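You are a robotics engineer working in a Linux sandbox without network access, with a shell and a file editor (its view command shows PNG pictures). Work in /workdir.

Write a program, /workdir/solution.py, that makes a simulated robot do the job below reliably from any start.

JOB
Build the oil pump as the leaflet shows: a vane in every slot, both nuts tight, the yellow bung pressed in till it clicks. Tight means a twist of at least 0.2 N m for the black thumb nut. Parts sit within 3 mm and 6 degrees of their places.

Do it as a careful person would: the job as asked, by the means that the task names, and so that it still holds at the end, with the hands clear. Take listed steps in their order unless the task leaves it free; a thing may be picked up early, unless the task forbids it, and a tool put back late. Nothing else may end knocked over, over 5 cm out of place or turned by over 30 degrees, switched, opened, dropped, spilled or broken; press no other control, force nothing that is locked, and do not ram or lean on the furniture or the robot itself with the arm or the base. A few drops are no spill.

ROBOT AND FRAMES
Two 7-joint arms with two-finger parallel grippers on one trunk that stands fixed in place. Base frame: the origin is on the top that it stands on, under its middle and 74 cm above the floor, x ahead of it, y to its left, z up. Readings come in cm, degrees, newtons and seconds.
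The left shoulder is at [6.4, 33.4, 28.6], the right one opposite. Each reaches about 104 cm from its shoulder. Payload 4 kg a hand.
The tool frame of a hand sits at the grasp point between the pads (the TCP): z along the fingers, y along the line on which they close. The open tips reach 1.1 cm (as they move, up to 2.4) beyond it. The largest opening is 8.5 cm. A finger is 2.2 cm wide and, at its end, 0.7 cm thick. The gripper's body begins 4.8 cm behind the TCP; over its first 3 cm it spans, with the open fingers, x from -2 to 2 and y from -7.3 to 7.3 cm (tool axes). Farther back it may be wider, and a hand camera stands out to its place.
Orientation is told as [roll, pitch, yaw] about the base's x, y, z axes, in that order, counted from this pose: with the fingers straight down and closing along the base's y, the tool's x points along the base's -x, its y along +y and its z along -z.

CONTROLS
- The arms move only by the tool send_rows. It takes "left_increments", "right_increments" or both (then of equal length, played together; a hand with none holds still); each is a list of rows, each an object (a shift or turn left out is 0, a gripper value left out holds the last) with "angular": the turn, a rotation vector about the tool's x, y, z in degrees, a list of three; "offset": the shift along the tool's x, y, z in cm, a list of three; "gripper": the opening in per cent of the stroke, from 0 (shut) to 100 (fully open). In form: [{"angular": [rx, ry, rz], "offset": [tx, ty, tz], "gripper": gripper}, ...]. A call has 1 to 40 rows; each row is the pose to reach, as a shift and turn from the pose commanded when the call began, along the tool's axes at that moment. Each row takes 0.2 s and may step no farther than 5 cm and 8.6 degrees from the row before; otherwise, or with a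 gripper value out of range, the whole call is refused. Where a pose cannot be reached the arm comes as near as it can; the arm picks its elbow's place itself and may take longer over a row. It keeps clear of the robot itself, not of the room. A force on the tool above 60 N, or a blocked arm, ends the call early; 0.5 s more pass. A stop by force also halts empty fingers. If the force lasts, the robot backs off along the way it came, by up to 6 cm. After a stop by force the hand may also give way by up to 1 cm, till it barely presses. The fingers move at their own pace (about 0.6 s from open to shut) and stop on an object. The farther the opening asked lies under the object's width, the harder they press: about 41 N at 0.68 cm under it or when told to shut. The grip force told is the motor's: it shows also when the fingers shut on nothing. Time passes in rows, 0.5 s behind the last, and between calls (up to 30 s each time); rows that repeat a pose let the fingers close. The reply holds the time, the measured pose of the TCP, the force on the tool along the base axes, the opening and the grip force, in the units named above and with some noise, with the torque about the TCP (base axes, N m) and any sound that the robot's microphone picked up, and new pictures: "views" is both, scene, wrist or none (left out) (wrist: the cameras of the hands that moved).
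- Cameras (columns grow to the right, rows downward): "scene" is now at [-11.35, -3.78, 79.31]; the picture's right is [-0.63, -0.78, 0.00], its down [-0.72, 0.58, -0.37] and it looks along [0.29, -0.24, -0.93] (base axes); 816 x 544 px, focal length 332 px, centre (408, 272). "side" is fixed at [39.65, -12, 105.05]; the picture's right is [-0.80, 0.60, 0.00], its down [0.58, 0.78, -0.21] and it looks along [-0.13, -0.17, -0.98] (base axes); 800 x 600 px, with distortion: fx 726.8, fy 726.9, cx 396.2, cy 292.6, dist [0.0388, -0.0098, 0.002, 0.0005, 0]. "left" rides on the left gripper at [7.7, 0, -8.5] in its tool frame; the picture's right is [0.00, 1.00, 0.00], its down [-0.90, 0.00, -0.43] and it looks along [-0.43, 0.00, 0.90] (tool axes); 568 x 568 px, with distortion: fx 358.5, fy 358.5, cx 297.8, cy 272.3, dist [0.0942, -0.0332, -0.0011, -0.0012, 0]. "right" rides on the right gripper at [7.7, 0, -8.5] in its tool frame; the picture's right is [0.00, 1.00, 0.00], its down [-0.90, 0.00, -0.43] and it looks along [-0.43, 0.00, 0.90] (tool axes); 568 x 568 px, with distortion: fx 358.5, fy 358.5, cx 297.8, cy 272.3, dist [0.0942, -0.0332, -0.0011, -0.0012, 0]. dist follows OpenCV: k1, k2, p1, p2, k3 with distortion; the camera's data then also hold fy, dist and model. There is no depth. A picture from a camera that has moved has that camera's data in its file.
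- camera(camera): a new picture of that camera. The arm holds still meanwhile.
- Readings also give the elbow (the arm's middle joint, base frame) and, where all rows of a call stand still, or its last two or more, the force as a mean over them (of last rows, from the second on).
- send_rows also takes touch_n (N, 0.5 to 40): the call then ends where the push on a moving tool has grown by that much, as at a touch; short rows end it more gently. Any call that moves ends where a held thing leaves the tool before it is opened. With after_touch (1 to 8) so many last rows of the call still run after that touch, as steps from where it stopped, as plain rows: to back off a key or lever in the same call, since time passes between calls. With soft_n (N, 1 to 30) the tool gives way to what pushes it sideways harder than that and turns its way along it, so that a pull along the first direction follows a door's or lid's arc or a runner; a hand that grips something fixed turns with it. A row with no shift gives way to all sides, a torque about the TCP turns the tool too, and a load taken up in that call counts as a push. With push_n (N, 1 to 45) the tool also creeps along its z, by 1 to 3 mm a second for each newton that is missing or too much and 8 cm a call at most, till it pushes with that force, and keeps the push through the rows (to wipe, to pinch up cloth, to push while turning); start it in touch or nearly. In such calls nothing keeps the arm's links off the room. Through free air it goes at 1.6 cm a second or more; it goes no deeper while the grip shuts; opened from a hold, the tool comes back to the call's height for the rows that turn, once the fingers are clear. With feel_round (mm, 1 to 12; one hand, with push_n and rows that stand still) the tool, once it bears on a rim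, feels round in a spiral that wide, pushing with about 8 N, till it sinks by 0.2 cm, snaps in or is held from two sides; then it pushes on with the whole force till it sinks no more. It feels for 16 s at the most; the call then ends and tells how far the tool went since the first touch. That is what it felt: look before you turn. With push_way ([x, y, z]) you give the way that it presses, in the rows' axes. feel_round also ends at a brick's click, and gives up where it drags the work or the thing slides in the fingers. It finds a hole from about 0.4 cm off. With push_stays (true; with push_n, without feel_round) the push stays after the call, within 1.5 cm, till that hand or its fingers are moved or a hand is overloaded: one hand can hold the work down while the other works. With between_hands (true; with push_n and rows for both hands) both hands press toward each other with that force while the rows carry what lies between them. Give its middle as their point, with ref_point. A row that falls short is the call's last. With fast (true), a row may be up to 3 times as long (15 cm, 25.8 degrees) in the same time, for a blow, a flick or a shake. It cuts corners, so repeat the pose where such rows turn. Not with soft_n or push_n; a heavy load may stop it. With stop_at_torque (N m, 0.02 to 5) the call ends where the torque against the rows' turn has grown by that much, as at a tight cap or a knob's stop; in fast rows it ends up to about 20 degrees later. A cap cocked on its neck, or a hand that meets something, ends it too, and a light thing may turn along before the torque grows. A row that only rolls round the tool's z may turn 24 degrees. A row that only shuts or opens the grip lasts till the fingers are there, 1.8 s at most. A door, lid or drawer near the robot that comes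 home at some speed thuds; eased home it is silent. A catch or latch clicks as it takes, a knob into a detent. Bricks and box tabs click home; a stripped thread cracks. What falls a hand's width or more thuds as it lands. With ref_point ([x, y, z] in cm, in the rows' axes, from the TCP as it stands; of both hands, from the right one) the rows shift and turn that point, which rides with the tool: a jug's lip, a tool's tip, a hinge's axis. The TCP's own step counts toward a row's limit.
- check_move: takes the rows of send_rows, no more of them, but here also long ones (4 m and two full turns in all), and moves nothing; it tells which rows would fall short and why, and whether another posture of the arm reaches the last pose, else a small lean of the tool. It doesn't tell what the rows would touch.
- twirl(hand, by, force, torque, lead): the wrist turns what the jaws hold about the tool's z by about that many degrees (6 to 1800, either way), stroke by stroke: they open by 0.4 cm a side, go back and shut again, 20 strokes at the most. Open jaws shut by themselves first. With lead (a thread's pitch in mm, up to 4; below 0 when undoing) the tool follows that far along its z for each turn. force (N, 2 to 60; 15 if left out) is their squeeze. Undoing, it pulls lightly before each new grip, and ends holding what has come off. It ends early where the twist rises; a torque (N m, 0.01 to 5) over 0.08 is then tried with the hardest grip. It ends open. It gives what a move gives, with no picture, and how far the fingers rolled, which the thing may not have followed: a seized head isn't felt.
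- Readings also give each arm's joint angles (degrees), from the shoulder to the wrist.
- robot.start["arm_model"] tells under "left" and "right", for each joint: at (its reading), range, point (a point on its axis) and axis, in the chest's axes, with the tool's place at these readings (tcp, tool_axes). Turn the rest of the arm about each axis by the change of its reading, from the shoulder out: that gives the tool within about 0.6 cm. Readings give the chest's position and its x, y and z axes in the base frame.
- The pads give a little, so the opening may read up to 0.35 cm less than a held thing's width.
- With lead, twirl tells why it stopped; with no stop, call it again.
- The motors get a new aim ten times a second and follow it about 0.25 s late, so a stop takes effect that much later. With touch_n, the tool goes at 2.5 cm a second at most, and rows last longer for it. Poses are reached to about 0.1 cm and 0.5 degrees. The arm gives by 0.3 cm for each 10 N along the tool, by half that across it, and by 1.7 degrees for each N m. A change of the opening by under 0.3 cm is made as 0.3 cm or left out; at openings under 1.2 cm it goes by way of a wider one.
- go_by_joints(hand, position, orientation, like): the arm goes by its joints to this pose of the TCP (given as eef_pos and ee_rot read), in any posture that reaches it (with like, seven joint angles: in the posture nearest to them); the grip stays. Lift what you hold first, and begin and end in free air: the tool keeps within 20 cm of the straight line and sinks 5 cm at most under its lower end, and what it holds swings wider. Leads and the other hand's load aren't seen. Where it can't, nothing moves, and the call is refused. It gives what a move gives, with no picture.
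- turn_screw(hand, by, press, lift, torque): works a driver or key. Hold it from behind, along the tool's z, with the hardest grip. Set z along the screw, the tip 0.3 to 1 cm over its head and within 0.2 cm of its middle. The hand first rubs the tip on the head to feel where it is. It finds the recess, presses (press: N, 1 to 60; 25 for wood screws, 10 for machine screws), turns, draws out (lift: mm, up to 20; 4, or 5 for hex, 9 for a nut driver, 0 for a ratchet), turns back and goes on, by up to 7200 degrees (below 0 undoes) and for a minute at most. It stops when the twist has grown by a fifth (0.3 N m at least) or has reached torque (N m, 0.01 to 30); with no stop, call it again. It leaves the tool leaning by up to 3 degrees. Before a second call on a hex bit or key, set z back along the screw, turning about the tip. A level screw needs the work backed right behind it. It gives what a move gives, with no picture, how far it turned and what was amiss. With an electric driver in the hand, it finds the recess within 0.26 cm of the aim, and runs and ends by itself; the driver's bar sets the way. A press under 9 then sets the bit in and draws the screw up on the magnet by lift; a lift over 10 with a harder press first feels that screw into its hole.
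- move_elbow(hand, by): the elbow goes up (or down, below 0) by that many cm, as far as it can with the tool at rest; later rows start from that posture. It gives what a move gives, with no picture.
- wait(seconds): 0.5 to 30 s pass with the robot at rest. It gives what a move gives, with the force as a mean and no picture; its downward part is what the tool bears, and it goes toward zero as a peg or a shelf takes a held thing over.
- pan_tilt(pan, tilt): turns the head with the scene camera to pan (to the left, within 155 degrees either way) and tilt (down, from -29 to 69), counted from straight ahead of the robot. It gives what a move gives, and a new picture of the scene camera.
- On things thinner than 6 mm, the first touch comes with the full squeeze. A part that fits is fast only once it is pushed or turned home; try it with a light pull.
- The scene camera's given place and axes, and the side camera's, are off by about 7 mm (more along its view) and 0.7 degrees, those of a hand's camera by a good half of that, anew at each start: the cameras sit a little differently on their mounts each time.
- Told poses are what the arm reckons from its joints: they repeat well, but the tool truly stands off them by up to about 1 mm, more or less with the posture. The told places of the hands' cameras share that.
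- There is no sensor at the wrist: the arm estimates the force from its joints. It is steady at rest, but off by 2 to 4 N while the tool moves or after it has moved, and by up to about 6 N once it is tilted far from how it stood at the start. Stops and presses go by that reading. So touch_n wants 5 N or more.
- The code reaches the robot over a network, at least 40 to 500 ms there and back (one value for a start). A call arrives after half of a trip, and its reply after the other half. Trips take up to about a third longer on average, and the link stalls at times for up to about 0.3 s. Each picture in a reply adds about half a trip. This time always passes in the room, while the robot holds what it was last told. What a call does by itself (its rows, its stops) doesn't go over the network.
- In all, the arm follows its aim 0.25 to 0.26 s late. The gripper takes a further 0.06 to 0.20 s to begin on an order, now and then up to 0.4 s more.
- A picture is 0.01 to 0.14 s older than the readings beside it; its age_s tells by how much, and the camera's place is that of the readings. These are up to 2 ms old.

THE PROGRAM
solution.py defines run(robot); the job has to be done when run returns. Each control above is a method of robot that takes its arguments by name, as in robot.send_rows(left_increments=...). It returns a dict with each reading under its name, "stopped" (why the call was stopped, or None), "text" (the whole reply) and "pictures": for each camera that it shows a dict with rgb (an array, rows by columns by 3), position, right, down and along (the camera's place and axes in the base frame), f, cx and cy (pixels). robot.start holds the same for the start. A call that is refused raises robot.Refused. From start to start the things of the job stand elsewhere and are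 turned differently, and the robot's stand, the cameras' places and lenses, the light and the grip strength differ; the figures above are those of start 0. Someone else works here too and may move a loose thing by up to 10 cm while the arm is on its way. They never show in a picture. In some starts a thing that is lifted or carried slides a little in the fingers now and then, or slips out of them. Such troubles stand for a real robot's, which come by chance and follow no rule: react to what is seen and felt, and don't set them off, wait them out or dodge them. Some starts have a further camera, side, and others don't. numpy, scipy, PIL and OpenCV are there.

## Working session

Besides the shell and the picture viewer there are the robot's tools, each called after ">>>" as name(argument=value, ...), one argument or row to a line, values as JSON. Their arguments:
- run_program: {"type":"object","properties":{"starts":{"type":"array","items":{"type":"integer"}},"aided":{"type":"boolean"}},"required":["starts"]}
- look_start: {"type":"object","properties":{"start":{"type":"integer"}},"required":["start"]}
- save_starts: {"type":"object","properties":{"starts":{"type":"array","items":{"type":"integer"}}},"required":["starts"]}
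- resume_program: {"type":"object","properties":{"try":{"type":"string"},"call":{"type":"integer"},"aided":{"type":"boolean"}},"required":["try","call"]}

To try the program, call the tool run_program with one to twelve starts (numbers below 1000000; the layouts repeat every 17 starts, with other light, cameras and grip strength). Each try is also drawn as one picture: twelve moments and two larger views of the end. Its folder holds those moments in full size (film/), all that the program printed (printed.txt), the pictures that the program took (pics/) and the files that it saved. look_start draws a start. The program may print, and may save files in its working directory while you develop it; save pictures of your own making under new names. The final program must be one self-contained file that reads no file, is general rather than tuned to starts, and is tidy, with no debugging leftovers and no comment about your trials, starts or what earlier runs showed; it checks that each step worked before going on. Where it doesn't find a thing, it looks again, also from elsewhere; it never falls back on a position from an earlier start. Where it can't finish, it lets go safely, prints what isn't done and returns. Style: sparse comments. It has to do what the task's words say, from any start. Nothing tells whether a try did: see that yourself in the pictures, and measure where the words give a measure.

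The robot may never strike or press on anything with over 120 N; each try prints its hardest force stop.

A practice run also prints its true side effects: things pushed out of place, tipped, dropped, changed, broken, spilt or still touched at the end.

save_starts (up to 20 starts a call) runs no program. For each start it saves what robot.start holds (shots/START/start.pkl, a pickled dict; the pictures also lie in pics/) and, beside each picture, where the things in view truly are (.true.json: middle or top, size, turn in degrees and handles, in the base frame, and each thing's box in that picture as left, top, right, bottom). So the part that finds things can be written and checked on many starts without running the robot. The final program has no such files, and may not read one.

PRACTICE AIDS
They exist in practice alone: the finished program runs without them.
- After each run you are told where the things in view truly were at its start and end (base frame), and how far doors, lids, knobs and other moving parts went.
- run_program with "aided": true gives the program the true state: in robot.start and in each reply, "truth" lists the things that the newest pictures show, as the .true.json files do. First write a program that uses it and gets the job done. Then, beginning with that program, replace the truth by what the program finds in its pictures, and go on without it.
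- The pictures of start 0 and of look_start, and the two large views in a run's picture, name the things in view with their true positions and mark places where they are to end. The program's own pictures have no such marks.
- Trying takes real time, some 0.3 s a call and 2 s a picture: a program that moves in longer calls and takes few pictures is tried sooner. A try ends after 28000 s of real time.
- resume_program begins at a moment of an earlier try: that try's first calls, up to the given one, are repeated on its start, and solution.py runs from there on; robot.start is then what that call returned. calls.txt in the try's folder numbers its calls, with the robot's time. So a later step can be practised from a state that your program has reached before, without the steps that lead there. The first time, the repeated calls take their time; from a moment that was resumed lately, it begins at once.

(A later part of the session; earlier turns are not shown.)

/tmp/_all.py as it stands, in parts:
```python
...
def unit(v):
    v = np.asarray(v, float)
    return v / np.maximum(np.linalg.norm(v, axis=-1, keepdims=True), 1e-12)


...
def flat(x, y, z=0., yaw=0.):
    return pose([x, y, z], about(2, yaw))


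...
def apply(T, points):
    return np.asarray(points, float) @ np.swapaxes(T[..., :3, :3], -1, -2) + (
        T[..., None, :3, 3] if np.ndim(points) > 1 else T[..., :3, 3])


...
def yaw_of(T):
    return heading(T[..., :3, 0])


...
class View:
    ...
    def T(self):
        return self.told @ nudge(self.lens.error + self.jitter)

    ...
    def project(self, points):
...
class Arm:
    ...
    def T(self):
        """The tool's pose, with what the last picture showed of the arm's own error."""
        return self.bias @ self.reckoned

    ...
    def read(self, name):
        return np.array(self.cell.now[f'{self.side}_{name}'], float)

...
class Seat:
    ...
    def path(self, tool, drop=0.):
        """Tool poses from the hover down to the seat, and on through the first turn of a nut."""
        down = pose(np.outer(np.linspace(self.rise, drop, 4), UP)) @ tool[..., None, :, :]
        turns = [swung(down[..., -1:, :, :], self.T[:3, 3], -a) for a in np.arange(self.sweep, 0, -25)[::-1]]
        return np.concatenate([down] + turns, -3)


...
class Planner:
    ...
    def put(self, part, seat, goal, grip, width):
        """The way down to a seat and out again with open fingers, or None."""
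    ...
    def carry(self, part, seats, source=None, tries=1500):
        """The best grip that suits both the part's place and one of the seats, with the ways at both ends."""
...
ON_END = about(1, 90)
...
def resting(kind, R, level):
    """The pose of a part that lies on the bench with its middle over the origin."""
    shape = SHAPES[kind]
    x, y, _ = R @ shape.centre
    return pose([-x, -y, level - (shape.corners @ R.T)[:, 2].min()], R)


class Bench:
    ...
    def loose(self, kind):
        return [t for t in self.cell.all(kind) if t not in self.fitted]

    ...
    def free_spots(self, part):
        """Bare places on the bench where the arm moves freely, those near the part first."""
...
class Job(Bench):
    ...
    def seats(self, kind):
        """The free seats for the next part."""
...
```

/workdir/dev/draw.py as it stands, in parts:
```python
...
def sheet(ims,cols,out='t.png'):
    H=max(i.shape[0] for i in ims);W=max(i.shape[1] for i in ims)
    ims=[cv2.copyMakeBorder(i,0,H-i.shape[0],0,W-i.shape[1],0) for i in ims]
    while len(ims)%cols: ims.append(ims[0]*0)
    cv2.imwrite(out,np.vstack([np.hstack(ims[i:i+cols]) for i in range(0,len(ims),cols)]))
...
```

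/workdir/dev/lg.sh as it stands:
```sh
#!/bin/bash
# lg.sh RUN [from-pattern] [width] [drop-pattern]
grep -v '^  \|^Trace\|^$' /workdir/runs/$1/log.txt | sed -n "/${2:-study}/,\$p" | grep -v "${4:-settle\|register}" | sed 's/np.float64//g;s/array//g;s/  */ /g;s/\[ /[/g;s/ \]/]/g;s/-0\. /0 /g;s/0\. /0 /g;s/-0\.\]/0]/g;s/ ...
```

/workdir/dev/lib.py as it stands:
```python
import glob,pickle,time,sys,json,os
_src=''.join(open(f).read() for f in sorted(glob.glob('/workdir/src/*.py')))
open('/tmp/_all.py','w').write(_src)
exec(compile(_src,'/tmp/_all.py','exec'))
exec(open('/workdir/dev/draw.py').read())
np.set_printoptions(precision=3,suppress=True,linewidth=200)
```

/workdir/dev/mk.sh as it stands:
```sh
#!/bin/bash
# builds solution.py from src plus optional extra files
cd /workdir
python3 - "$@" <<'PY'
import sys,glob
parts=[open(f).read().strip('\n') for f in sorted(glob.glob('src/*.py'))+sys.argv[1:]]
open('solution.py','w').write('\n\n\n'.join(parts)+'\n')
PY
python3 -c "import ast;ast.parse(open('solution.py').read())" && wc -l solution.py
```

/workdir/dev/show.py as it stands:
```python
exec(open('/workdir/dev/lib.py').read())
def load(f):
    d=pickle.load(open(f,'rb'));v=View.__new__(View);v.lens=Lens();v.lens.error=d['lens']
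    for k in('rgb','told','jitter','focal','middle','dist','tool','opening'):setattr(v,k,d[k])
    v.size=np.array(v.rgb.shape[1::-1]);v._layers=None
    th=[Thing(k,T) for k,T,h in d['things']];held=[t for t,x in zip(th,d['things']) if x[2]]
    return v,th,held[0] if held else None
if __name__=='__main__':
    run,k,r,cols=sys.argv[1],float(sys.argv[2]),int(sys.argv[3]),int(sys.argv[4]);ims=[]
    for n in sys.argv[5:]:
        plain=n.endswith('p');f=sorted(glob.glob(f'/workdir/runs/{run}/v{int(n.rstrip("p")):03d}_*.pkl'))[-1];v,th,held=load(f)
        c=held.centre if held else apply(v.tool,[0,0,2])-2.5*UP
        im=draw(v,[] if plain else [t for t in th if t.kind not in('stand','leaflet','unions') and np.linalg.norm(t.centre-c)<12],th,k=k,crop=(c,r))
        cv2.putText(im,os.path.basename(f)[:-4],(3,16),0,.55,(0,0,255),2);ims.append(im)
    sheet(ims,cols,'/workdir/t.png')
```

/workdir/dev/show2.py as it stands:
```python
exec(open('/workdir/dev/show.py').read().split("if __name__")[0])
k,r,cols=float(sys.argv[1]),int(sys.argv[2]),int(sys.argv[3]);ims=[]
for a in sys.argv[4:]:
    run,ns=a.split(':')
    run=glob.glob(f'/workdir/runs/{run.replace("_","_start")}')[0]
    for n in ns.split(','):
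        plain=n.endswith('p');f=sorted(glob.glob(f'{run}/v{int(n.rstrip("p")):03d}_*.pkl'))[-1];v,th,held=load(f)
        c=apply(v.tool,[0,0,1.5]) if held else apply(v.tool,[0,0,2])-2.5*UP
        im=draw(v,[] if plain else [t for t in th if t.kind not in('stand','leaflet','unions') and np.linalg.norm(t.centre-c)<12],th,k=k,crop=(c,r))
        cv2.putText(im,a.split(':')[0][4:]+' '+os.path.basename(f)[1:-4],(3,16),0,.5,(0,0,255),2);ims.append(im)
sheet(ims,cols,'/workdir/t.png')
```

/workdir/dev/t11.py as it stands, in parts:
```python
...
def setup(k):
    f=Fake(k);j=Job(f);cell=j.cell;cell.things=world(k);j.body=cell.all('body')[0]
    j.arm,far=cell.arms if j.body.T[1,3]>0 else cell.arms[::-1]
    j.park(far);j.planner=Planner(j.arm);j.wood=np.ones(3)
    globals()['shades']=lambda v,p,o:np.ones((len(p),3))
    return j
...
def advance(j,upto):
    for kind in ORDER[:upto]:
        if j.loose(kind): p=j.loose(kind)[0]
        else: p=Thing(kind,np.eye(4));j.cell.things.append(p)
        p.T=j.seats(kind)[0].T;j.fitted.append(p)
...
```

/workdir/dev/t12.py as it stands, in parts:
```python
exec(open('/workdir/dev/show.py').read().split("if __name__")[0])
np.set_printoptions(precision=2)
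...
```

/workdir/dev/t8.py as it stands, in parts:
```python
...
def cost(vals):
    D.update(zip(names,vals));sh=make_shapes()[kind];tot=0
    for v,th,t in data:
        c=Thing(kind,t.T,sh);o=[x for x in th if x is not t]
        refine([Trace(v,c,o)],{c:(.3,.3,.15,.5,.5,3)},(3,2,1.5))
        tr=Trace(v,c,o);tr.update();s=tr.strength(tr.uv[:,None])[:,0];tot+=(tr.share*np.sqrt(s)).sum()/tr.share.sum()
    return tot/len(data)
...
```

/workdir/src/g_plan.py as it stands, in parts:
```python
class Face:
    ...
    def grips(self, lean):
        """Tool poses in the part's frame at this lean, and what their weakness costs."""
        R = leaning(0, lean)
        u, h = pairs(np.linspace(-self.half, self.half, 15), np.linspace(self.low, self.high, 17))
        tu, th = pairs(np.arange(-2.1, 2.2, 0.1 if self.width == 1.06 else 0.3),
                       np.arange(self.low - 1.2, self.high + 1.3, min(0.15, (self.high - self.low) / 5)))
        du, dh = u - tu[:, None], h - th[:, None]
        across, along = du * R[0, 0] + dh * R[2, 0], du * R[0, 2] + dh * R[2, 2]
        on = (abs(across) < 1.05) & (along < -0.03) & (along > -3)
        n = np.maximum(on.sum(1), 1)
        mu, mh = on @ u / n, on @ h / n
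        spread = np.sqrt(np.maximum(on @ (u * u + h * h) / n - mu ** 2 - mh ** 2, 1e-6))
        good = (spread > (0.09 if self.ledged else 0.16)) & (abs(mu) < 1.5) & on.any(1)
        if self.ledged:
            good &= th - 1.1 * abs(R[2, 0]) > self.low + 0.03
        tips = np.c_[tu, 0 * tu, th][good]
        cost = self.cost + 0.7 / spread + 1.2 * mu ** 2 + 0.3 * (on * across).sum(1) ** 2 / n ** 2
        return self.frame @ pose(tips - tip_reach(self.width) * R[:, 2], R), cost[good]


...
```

View /workdir/shots/3/pics/000_side.png

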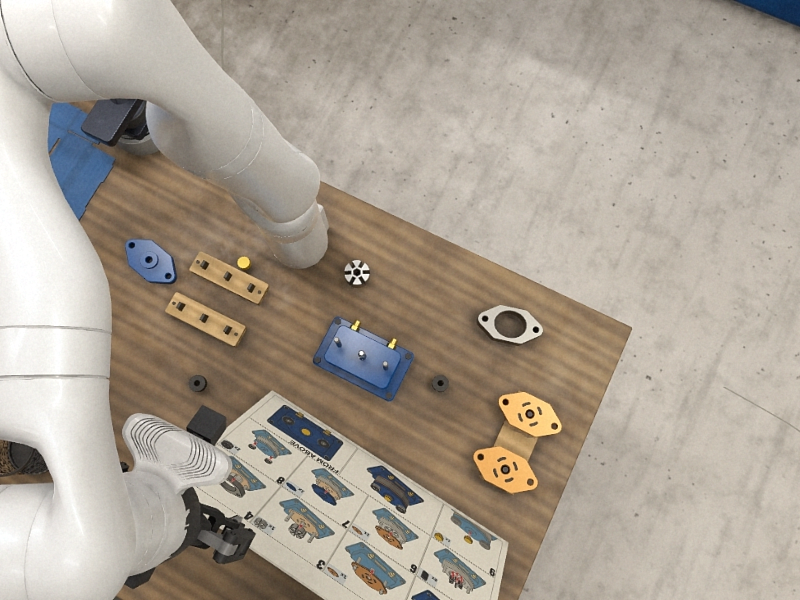

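```bash
cd /workdir; for r in 19 21 29 31; do echo == $r; dev/lg.sh 021_start$r 'plan vane' 150 'settle\|register\|confirm\|sight\|checkpoint\|held \|seek' | sed '/plan plate/,$d' | grep -v "plan vane final.*cpu [0-9]*$x" | cut -c1-135 | head -34; done
```

```text
== 19
104 hold 21 .36 [-.06 0 -.04 0 -.02 .] TRUE [-.1 .14 -.12] tilt 3 vs 0 yaw 0
108 lower 1.17 [-.9 1.5 3.]
110 hold 22 .32 [-.05 0 -.04 0 -.02 0] TRUE [-.36 .2 -.05] tilt 10 vs 0 yaw 0
114 lower 1.12 [2.5 .2 1.6]
116 hold 23 .25 [-.04 0 -.02 0 -.01 .] TRUE [-.35 .29 .02] tilt 14 vs 0 yaw 0
121 lower 1.18 [3.6 0 1.9]
123 hold 24 .21 [0 0 0 0 0 .] TRUE [-.27 .26 -.01] tilt 8 vs 0 yaw 0
126 lower 1.19 [2.3 -.1 3.2]
126 !! add Trouble the vane doesn't slide into place
126 ** recover the vane doesn't slide into place
135 hold 25 .21 [-.02 0 -.01 0 -.01 .] TRUE [0.38 -.12 -.04] tilt 6 vs 0 yaw 0
137 lower -.01 [1.4 3.9 .1]
139 set down
148 !! fetch Trouble the fingers missed the vane
148 ** recover the fingers missed the vane
151 !! fetch Lost the vane isn't where it was
151 ** recover the vane isn't where it was
172 hold 31 .4 [-.04 0 -.04 0 .02 0] TRUE [0.02 .04 -.06] tilt 1 vs 0 yaw 0
174 lower .04 [-.1 1.9 .7]
191 hold 34 .34 [0.04 0 .03 0 .02 0] TRUE [0.03 .03 -.08] tilt 1 vs 0 yaw -0
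193 lower -.02 [-.4 4. 1.2]
206 !! call Lost the vane slipped out of the fingers
206 ** recover the vane slipped out of the fingers
236 !! call Lost the vane slipped out of the fingers
236 ** recover the vane slipped out of the fingers
256 hold 49 .42 [-.01 0 -.01 0 -.01 .] TRUE [0.01 .08 -.08] tilt 2 vs 0 yaw -0
258 lower .02 [0.2 3.4 -1.1]
262 plan vane STOP cost 7.3 lean -35 drop .00 open 2.46 cpu 3
273 hold 52 .45 [-.01 .02 -.04 0 -.17 .] TRUE [0.11 -.02 -.23] tilt 1 vs 0 yaw 1
275 lower .19 [0.6 3.2 5.5]
288 !! fetch Trouble the fingers missed the vane
288 ** recover the fingers missed the vane
291 !! fetch Lost the vane isn't where it was
291 ** recover the vane isn't where it was
== 21
105 hold 22 .64 [0.08 0 .05 0 .02 0] TRUE [-.01 -.02 .07] tilt 1 vs 0 yaw -0
107 lower .01 [-.3 1. .1]
123 hold 25 .54 [0.06 0 .03 0 .01 0] TRUE [0.05 -.06 .12] tilt 1 vs 0 yaw 0
125 lower .01 [0.1 .8 .6]
145 hold 28 .58 [0.01 0 0 0 .05 .] TRUE [-.02 -.02 .1] tilt 1 vs 0 yaw 0
149 lower -.03 [-.5 -.6 .6]
166 !! call Lost the vane slipped out of the fingers
166 ** recover the vane slipped out of the fingers
193 hold 34 .39 [0 0 0 0 0 0] TRUE [-.03 .04 -.06] tilt 0 vs 0 yaw 0
195 lower .01 [-2.3 .2 1.]
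218 hold 37 .28 [-.04 0 -.04 0 .02 0] TRUE [-.08 .04 -.09] tilt 1 vs 0 yaw 0
220 lower .04 [0.2 .5 .1]
224 !! plan Trouble no way to grip the vane
224 ** recover no way to grip the vane
224 !! plan Trouble no way to grip the vane
224 ** recover no way to grip the vane
224 !! plan Trouble no way to grip the vane
224 ** recover no way to grip the vane
224 !! plan Trouble no way to grip the vane
224 ** recover no way to grip the vane
224 !! plan Trouble no way to grip the vane
224 ** recover no way to grip the vane
224 !! plan Trouble no way to grip the vane
224 ** recover no way to grip the vane
224 !! plan Trouble no way to grip the vane
224 ** recover no way to grip the vane
224 !! plan Trouble no way to grip the vane
224 Traceback (most recent call last):
<run_path>.Trouble: no way to grip the vane
224 end cpu 36 fitted 8
== 29
90 hold 21 .44 [0.01 0 .01 0 -.03 0] TRUE [-.07 -.02 .07] tilt 2 vs 0 yaw 1
92 lower -.05 [-.5 -.6 .8]
108 hold 24 .45 [0.03 0 .02 0 0 0] TRUE [0.02 0 .25] tilt 1 vs 0 yaw -0
110 lower -.04 [0.4 -1.2 1.4]
117 !! fetch Lost the vane isn't where it was
117 ** recover the vane isn't where it was
155 hold 36 .47 [-.02 0 -.01 0 .04 0] TRUE [-.01 .02 .06] tilt 1 vs 0 yaw 0
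157 lower .01 [0.6 .8 1.5]
170 !! call Lost the vane slipped out of the fingers
170 ** recover the vane slipped out of the fingers
194 !! recover Trouble no vane is to be seen
194 ** recover no vane is to be seen
213 hold 48 .57 [0.03 0 .03 0 -.03 0] TRUE [0.02 .03 .07] tilt 1 vs 0 yaw 0
215 lower .0 [1. 2.2 1.1]
220 !! travel Trouble no free way for the arm
220 ** recover no free way for the arm
220 !! travel Trouble no free way for the arm
220 ** recover no free way for the arm
220 !! travel Trouble no free way for the arm
220 ** recover no free way for the arm
220 !! travel Trouble no free way for the arm
220 ** recover no free way for the arm
220 !! travel Trouble no free way for the arm
220 ** recover no free way for the arm
220 !! travel Trouble no free way for the arm
220 ** recover no free way for the arm
220 !! travel Trouble no free way for the arm
220 ** recover no free way for the arm
220 !! travel Trouble no free way for the arm
220 Traceback (most recent call last):
<run_path>.Trouble: no free way for the arm
220 end cpu 58 fitted 7
== 31
98 hold 21 .33 [0.03 0 .02 0 -.01 0] TRUE [0.05 -.01 -.14] tilt 2 vs 0 yaw 1
100 lower .02 [0.5 1.3 .]
123 hold 24 .41 [-.01 0 -.01 0 0 0] TRUE [-.03 -.01 .06] tilt 1 vs 0 yaw 1
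125 lower .05 [-.5 .4 -1.2]
141 hold 27 .39 [0.01 0 .01 0 .01 0] TRUE [0.12 -.11 .1] tilt 1 vs 0 yaw 1
143 lower -.0 [1.3 1.6 -.9]
160 hold 30 .5 [0.04 0 .03 0 .01 0] TRUE [0 -.03 -.04] tilt 1 vs 0 yaw 1
162 lower -.04 [-1. .6 -.3]
185 hold 33 .28 [-.03 0 -.02 0 .01 0] TRUE [-.03 -.03 -.06] tilt 1 vs 0 yaw 1
187 lower -.0 [0.6 1.3 -3.4]
205 hold 36 .43 [0.04 0 .03 0 .02 0] TRUE [-.05 .03 .03] tilt 1 vs 0 yaw -0
207 lower .0 [0 1.1 .4]
```

```bash
cd /workdir; dev/lg.sh 021_start19 'set down' 150 'settle\|register' | sed -n '1,12p'; dev/lg.sh 021_start19 'plan vane STOP' 150 'settle\|register' | sed -n '1,14p'; python3 - <<'E'
import pickle,glob,numpy as np
for n in (26,27,53,54,55):
    for f in glob.glob(f'/workdir/runs/021_start19/v{n:03d}_*.pkl'):
        d=pickle.load(open(f,'rb'));t=d['truth'];t=t['things'] if isinstance(t,dict) else t
        tool=d['tool']
        vs=[T for k,T,h in d['things'] if k=='vane' and T[2,3]<.3]
        print(f[-20:],tool[:3,3].round(2),tool[:3,2].round(2),tool[:3,1].round(2),[(T[:3,3].round(2),round(np.degrees(np.arctan2(T[1,0],T[0,0])))) for T in vs],[(x['centre'],x['yaw'],x['tilt']) for x in t if 'vane' in x['name'] and x['centre'][2]<1.5])
E
python3 dev/show2.py 3 70 4 021_19:26,27,53,54
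```

```text
139 set down
139 == checkpoint 139 vane
139 plan vane final cost 3.5 lean 10 drop .69 open 1.90 cpu 1
142 confirm 26 vane True .77 [0.36 -.26 0 -.02 0 -.16]
148 !! fetch Trouble the fingers missed the vane
148 ** recover the fingers missed the vane
148 == checkpoint 148 vane
148 plan vane final cost 3.5 lean 10 drop .69 open 1.90 cpu 1
151 confirm 27 vane False .31 [0 0 0 0 0 .]
151 !! fetch Lost the vane isn't where it was
151 ** recover the vane isn't where it was
156 seek vane [(([28.2, 62.9, .4]), 90, (0.65))]
262 plan vane STOP cost 7.3 lean -35 drop .00 open 2.46 cpu 3
265 confirm 51 vane True .51 [0.12 .3 .03 -.01 .01 -.89]
270 held vane 1.08 38.2 [0.02 0 .03 0 -.01 .]
273 hold 52 .45 [-.01 .02 -.04 0 -.17 .] TRUE [0.11 -.02 -.23] tilt 1 vs 0 yaw 1
275 lower .19 [0.6 3.2 5.5]
277 plan vane final cost 3.6 lean 10 drop .69 open 1.90 cpu 1
282 confirm 53 vane True .77 [-.03 -.1 0 0 0 .65]
288 !! fetch Trouble the fingers missed the vane
288 ** recover the fingers missed the vane
288 == checkpoint 288 vane
288 plan vane final cost 3.6 lean 10 drop .69 open 1.90 cpu 1
291 confirm 54 vane False .32 [0 0 0 0 0 .]
291 !! fetch Lost the vane isn't where it was
291 ** recover the vane isn't where it was
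t19/v026_confirm.pkl [26.57 62.46  8.11] [ 0.15 -0.09 -0.98] [-0.5  -0.87  0.  ] [(array([27.52, 61.86,  0.1 ]), 150)] [([27.6, 61.9, 1.2], 150.0, 0)]
t19/v027_confirm.pkl [28.17 61.57  8.1 ] [-0.15  0.09 -0.98] [ 0.5   0.86 -0.  ] [(array([27.52, 61.86,  0.1 ]), 150)] [([28.3, 63.1, 0.3], 150.0, 90)]
t19/v053_confirm.pkl [26.79 61.46  8.05] [ 0.08  0.15 -0.99] [ 0.86 -0.5  -0.  ] [(array([27.13, 62.03,  0.1 ]), 61), (array([53.01, 16.5 ,  0.1 ]), 168), (array([24.73, 39.76,  0.1 ]), 50)] [([27.3, 62.1, 1.2], 61.0, 0), ([24.8, 39.8, 1.2], 51.0, 0)]
t19/v054_confirm.pkl [26.79 61.43  8.05] [ 0.08  0.15 -0.99] [ 0.87 -0.49  0.  ] [(array([27.13, 62.03,  0.1 ]), 61), (array([53.01, 16.5 ,  0.1 ]), 168), (array([24.73, 39.76,  0.1 ]), 50)] [([28.4, 61.5, 0.3], 61.0, 90), ([24.8, 39.8, 1.2], 51.0, 0)]
art19/v055_close.pkl [27.14 62.52 17.87] [-0.    0.11 -0.99] [1. 0. 0.] [(array([53.01, 16.5 ,  0.1 ]), 168), (array([24.73, 39.76,  0.1 ]), 50)] [([28.4, 61.5, 0.3], 61.0, 90), ([24.8, 39.8, 1.2], 51.0, 0)]
```

View /workdir/t.png

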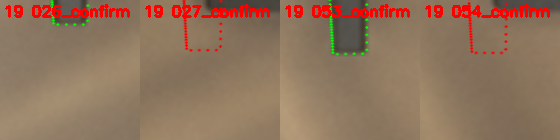

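```bash
cd /workdir; python3 - <<'E'
import re
p='src/g_plan.py';s=open(p).read()
s=s.replace("""        good = (spread > (0.09 if self.ledged else 0.16)) & (abs(mu) < 1.5) & on.any(1)
""","""        bite = on.mean(1) * (self.high - self.low) * max(1, self.half / 1.05)
        wanted = min(1.1, 0.8 * (self.high - self.low))
        good = (spread > (0.09 if self.ledged else 0.16)) & (abs(mu) < 1.5) & (bite > (0 if self.crude else 0.4 * wanted))
""")
s=s.replace("""        cost = self.cost + 0.7 / spread + 1.2 * mu ** 2 + 0.3 * (on * across).sum(1) ** 2 / n ** 2
""","""        cost = 0.7 / spread + 3 * np.maximum(wanted - bite, 0) + 1.2 * mu ** 2 + 0.3 * ((on * across).sum(1) / n) ** 2
""").replace("R[:, 2], R), cost[good]","R[:, 2], R), self.cost + cost[good]")
open(p,'w').write(s)
E
dev/mk.sh; cat dev/t7.py | head -30; (python3 dev/t11.py L 0 1 2 3 4 5 6 7 8 > /tmp/l1.txt 2>&1 &  python3 dev/t11.py L 9 10 11 12 13 14 15 16 > /tmp/l2.txt 2>&1; wait); cat /tmp/l1.txt /tmp/l2.txt | cut -c1-330
```

```text
2134 solution.py
exec(open('/workdir/dev/lib.py').read());exec(open('dev/fake.py').read())
np.set_printoptions(precision=1)
NAMES={'port plate':'plate','pump rotor':'rotor','cam ring':'ring','pump vane':'vane','pump cover':'cover','black thumb nut':'nut','priming bung':'bung','pump leaflet':'leaflet'}
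def world(k):
    out={}
    for f in glob.glob(f'/workdir/shots/{k}/pics/*.true.json'):
        for t in json.load(open(f))['things']:
            if t['name'] in NAMES: out[(t['name'],tuple(t['centre']))]=t
    th=[]
    for t in out.values():
        kind=NAMES[t['name']];R=about(2,t['yaw'])@about(1,t.get('tilt',0));th.append(Thing(kind,pose(np.array(t['centre'])-R@SHAPES[kind].centre,R)))
        if not t.get('tilt'): th[-1].T[2,3]=t['foot_top_z'][0]
    p=[t for t in th if t.kind=='plate'];c=(p[0].T[:3,3]+p[1].T[:3,3])/2;s=np.sign(c[1])
    b=flat(18.5,51,0,-90) if s>0 else flat(16.5,c[1]+26.5,0,90)
    th+=[Thing('body',b),Thing('unions',b),*[Thing('stand',flat(*t.T[:2,3],0,90)) for t in p],Thing('block',b@flat(25.6,-15.5,0,90))]+[Thing('rack',b@flat(25,y)) for y in(-2,5.5)]
    if not any(t.kind=='leaflet' for t in th): th.append(Thing('leaflet',b@flat(1,27)))
    return th
if __name__=='__main__':
  for k in map(int,sys.argv[1:]):
    f=Fake(k);cell=Cell(f);cell.things=world(k);body=cell.all('body')[0]
    arm,far=cell.arms if body.T[1,3]>0 else cell.arms[::-1]
    far.travel(far.posture([pose(far.foot+(32,0,40),leaning(180,0))],far.q)[0][0])
    P=Planner(arm);B=body.T;out=[]
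    def seat(z,fall,floor,x=0,a=0,sweep=0): return Seat(B@flat(0,0,z,a)@flat(x,0),STUD_TOP+1.1-z,0,fall,floor,sweep)
    slots=[seat(3.4,1.6,5.8,SLOT,a) for a in range(0,360,60)];studs=[seat(8.2,0,7.7+.5,4,a,90) for a in(0,180)]
    todo={kd:cell.all(kd) for kd in FACES}
    for kind,seats in [('plate',[seat(2.8,1.6,2.8)]),('rotor',[seat(3.4,1.2,3.4)]),('ring',[seat(3.4,1.6,3.4)])]+[('vane',slots)]*6+[('plate',[seat(5.8,1,5.8)]),('cover',[seat(6.4,.8,6.4)]),('nut',studs),('nut',studs),('bung',[seat(7.1,0,8.1)])]:
        if not todo[kind]: out.append(kind+' missing');continue
        part=todo[kind].pop(0);t0=time.time();w=P.carry(part,seats);t1=time.time()
        if not w: out.append(f'{kind} NONE at {part.T[:2,3]} {t1-t0:.0f}s');part.T=seats[0].T;seats.pop(0);continue
0 vane [18.5 -6.8] w0.5c7 2s; vane [ 11.  -15.2] w0.5c8 3s; vane [ 11. -11.] w0.5c7 2s; vane [11.  -6.8] w0.5c8 2s; bung [-4.9 -6.4] NONE 6s other: (np.float64(8.0), 2.0, array([9.8, 2.8]))
1 vane [ 11.  -25.2] w0.5c8 5s; vane [ 11. -21.] w0.5c7 2s; vane [ 11.  -16.8] w0.5c8 4s; cover [  8.6 -45.1] w2.8c11+w5.4c4 4s
2 
3 
4 vane [ 11.  -25.2] w0.5c8 3s; vane [ 11. -21.] w0.5c7 2s; vane [ 11.  -16.8] w0.5c8 3s
5 vane [ 11.  -25.2] w0.5c8 4s; vane [ 11. -21.] w0.5c7 2s; vane [ 11.  -16.8] w0.5c8 3s
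6 cover [ 9.1 43.1] w6.8c10+w5.4c2 2s
7 vane [ 11.  -25.2] w0.5c8 4s; vane [ 11. -21.] w0.5c7 3s; vane [ 11.  -16.8] w0.5c8 3s
8 vane [18.5 -6.8] w0.5c7 2s; vane [ 11.  -15.2] w0.5c8 3s; vane [ 11. -11.] w0.5c7 1s; vane [11.  -6.8] w0.5c8 1s
9 
10 
11 
12 vane [ 11.  -25.2] w0.5c8 4s; vane [ 11. -21.] w0.5c7 2s; vane [ 11.  -16.8] w0.5c8 3s
13 
14 vane [18.5 -6.8] w0.5c7 3s; vane [ 11.  -15.2] w0.5c8 3s; vane [ 11. -11.] w0.5c7 1s; vane [11.  -6.8] w0.5c8 1s; cover [  9.9 -45.6] w5.4c8 0s
15 vane [ 11.  -25.2] w0.5c8 4s; vane [ 11. -21.] w0.5c7 2s; vane [ 11.  -16.8] w0.5c8 3s
16 vane [18.5 -6.8] w0.5c7 2s; vane [ 11.  -15.2] w0.5c8 3s; vane [ 11. -11.] w0.5c7 1s; vane [11.  -6.8] w0.5c8 2s; cover [  5.3 -16.6] w6.8c5+w5.4c6 3s; bung [ 27.  -13.1] w2.0c7+w2.0c5 4s
```

```bash
cd /workdir; (python3 dev/t11.py D vane 30 0 3 > /tmp/l1.txt 2>&1 &  python3 dev/t11.py D vane 30 1 6 > /tmp/l2.txt 2>&1; wait); cat /tmp/l1.txt /tmp/l2.txt | sed 's/np.float64//;s/array//' | cut -c1-200
```

```text
0 [  8.6 -15.1] tilt 90 h 0.5 rack 0.1 foot 18 NONE 1s other: ((9.6), 2.3, ([24.8, -7.3]))
failed 1 of 60
1 [ 11.7 -42.7] tilt 0 h 2.3 body 0.1 foot 11 NONE 4s other: None
1 [ 16.2 -15.9] tilt 90 h 0.5 rack 0.1 foot 20 NONE 1s other: None
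1 [ 21.3 -39.8] tilt 90 h 0.5 body 0.1 foot 17 NONE 1s other: None
6 [31.2 40.3] tilt 90 h 1.1 posts 3.0 foot 26 w0.5c2+w0.5c2+w0.5c2+w0.5c2LOOP
6 [26.7 30.8] tilt 90 h 1.1 rack 0.6 foot 21 w2.3c8+w0.5c2+w0.5c2+w0.5c2LOOP
6 [18.7 42.5] tilt 90 h 1.1 body 0.2 foot 16 NONE 1s other: None
6 [24.5 33.8] tilt 90 h 1.1 rack 0.7 foot 19 w2.3c7+w0.5c2+w0.5c2+w0.5c2LOOP
6 [11.5 47.2] tilt 90 h 1.1 unions 0.4 foot 15 NONE 1s other: None
failed 8 of 60
```

```bash
cd /workdir; cat > /tmp/a.py <<'E'
exec(open('/workdir/dev/t11.py').read().split("if __name__")[0])
j=setup(6);advance(j,3);part=j.loose('vane')[0];seats=j.seats('vane')
part.T=flat(31.2,40.3,0,40)@resting('vane',ON_END,0)
print([s.round() for s in j.free_spots(part)])
stops=j.stops(part,[np.eye(3)])
for _ in range(3):
    w=j.planner.carry(part,stops)
    print(w and (w.cost,w.put.part[:3,3],yaw_of(w.put.part)))
    if not w:break
    for n in (400,1500,5000):
        t0=time.time();w2=j.planner.carry(part,seats,w.put.part,n);print(n,w2 and w2.cost,time.time()-t0)
    stops.remove(w.put.seat)
E
python3 /tmp/a.py
```

```text
Traceback (most recent call last):
  File "/tmp/a.py", line 1, in <module>
    exec(open('/workdir/dev/t11.py').read().split("if __name__")[0])
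    ~~~~^^^^^^^^^^^^^^^^^^^^^^^^^^^^^^^^^^^^^^^^^^^^^^^^^^^^^^^^^^^^
  File "<string>", line 2
    exec(open('/workdir/dev/t7.py').read().split("
                                                 ^
SyntaxError: unterminated string literal (detected at line 2)
```

```bash
cd /workdir; sed -i '1s/.*/exec(open("\/workdir\/dev\/t11.py").read().split("\\nif __name__")[0])/' /tmp/a.py; python3 /tmp/a.py
```

```text
[array([31., 44.,  0.]), array([30., 36.,  0.]), array([28., 53.,  0.]), array([40., 22.,  0.])]
None
```

```bash
cd /workdir; cat > dev/show3.py <<'E'
exec(open('/workdir/dev/show.py').read().split("if __name__")[0])
# show3.py half_cm cols run:n,n... : plain crops round the pump's top
h,cols=float(sys.argv[1]),int(sys.argv[2]);ims=[]
for a in sys.argv[3:]:
    run,ns=a.split(':')
    run=glob.glob(f'/workdir/runs/{run.replace("_","_start")}')[0]
    for n in ns.split(','):
        f=sorted(glob.glob(f'{run}/v{int(n):03d}_*.pkl'))[-1];v,th,held=load(f)
        c=apply([t for t in th if t.kind=='body'][0].T,[0,0,5.8]);uv=v.project(c);r=h*v.focal[0]/np.linalg.norm(c-v.T[:3,3])
        k=150/r;im=cv2.warpAffine(v.rgb[...,::-1],np.array([[k,0,150-k*uv[0]],[0,k,150-k*uv[1]]]),(300,300),flags=cv2.INTER_CUBIC)
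        ang=np.degrees(np.arccos(unit(v.T[:3,3]-c)[2]))
        cv2.putText(im,a.split(':')[0][4:]+' '+os.path.basename(f)[1:-4]+f' {ang:.0f}',(3,16),0,.5,(0,0,255),2);ims.append(im)
sheet(ims,cols,'/workdir/t.png')
E
ls runs/020_start26/*sight* runs/021_start31/*sight* runs/021_start19/*sight* runs/021_start21/*sight*| sed 's/runs.//;s/_sight.pkl//' | tr '\n' ' '
```

```text
020_start26/v013 020_start26/v016 020_start26/v019 020_start26/v022 020_start26/v025 020_start26/v034 020_start26/v037 020_start26/v040 020_start26/v043 020_start26/v046 020_start26/v049 020_start26/v052 020_start26/v053 020_start26/v054 020_start26/v055 020_start26/v056 020_start26/v057 020_start26/v058 020_start26/v061 020_start26/v062 020_start26/v063 020_start26/v064 020_start26/v065 020_start26/v066 020_start26/v067 020_start26/v068 020_start26/v071 021_start19/v013 021_start19/v016 021_start19/v019 021_start19/v032 021_start19/v035 021_start19/v050 021_start21/v013 021_start21/v016 021_start21/v020 021_start21/v023 021_start21/v026 021_start21/v029 021_start21/v035 021_start21/v038 021_start31/v013 021_start31/v016 021_start31/v019 021_start31/v022 021_start31/v025 021_start31/v028 021_start31/v031 021_start31/v034 021_start31/v037 021_start31/v040 021_start31/v043 021_start31/v046 021_start31/v047 021_start31/v048 021_start31/v049 021_start31/v050 021_start31/v051 021_start31/v052 021_start31/v053 021_start31/v056 021_start31/v057 021_start31/v058 021_start31/v059 021_start31/v060 021_start31/v061 021_start31/v062 021_start31/v063 021_start31/v064 021_start31/v065 021_start31/v068 
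```

```bash
cd /workdir; python3 dev/show3.py 3 4 020_26:25,37 021_19:32,50 021_21:26,35 021_31:25,31
```

```text
(no output)
```

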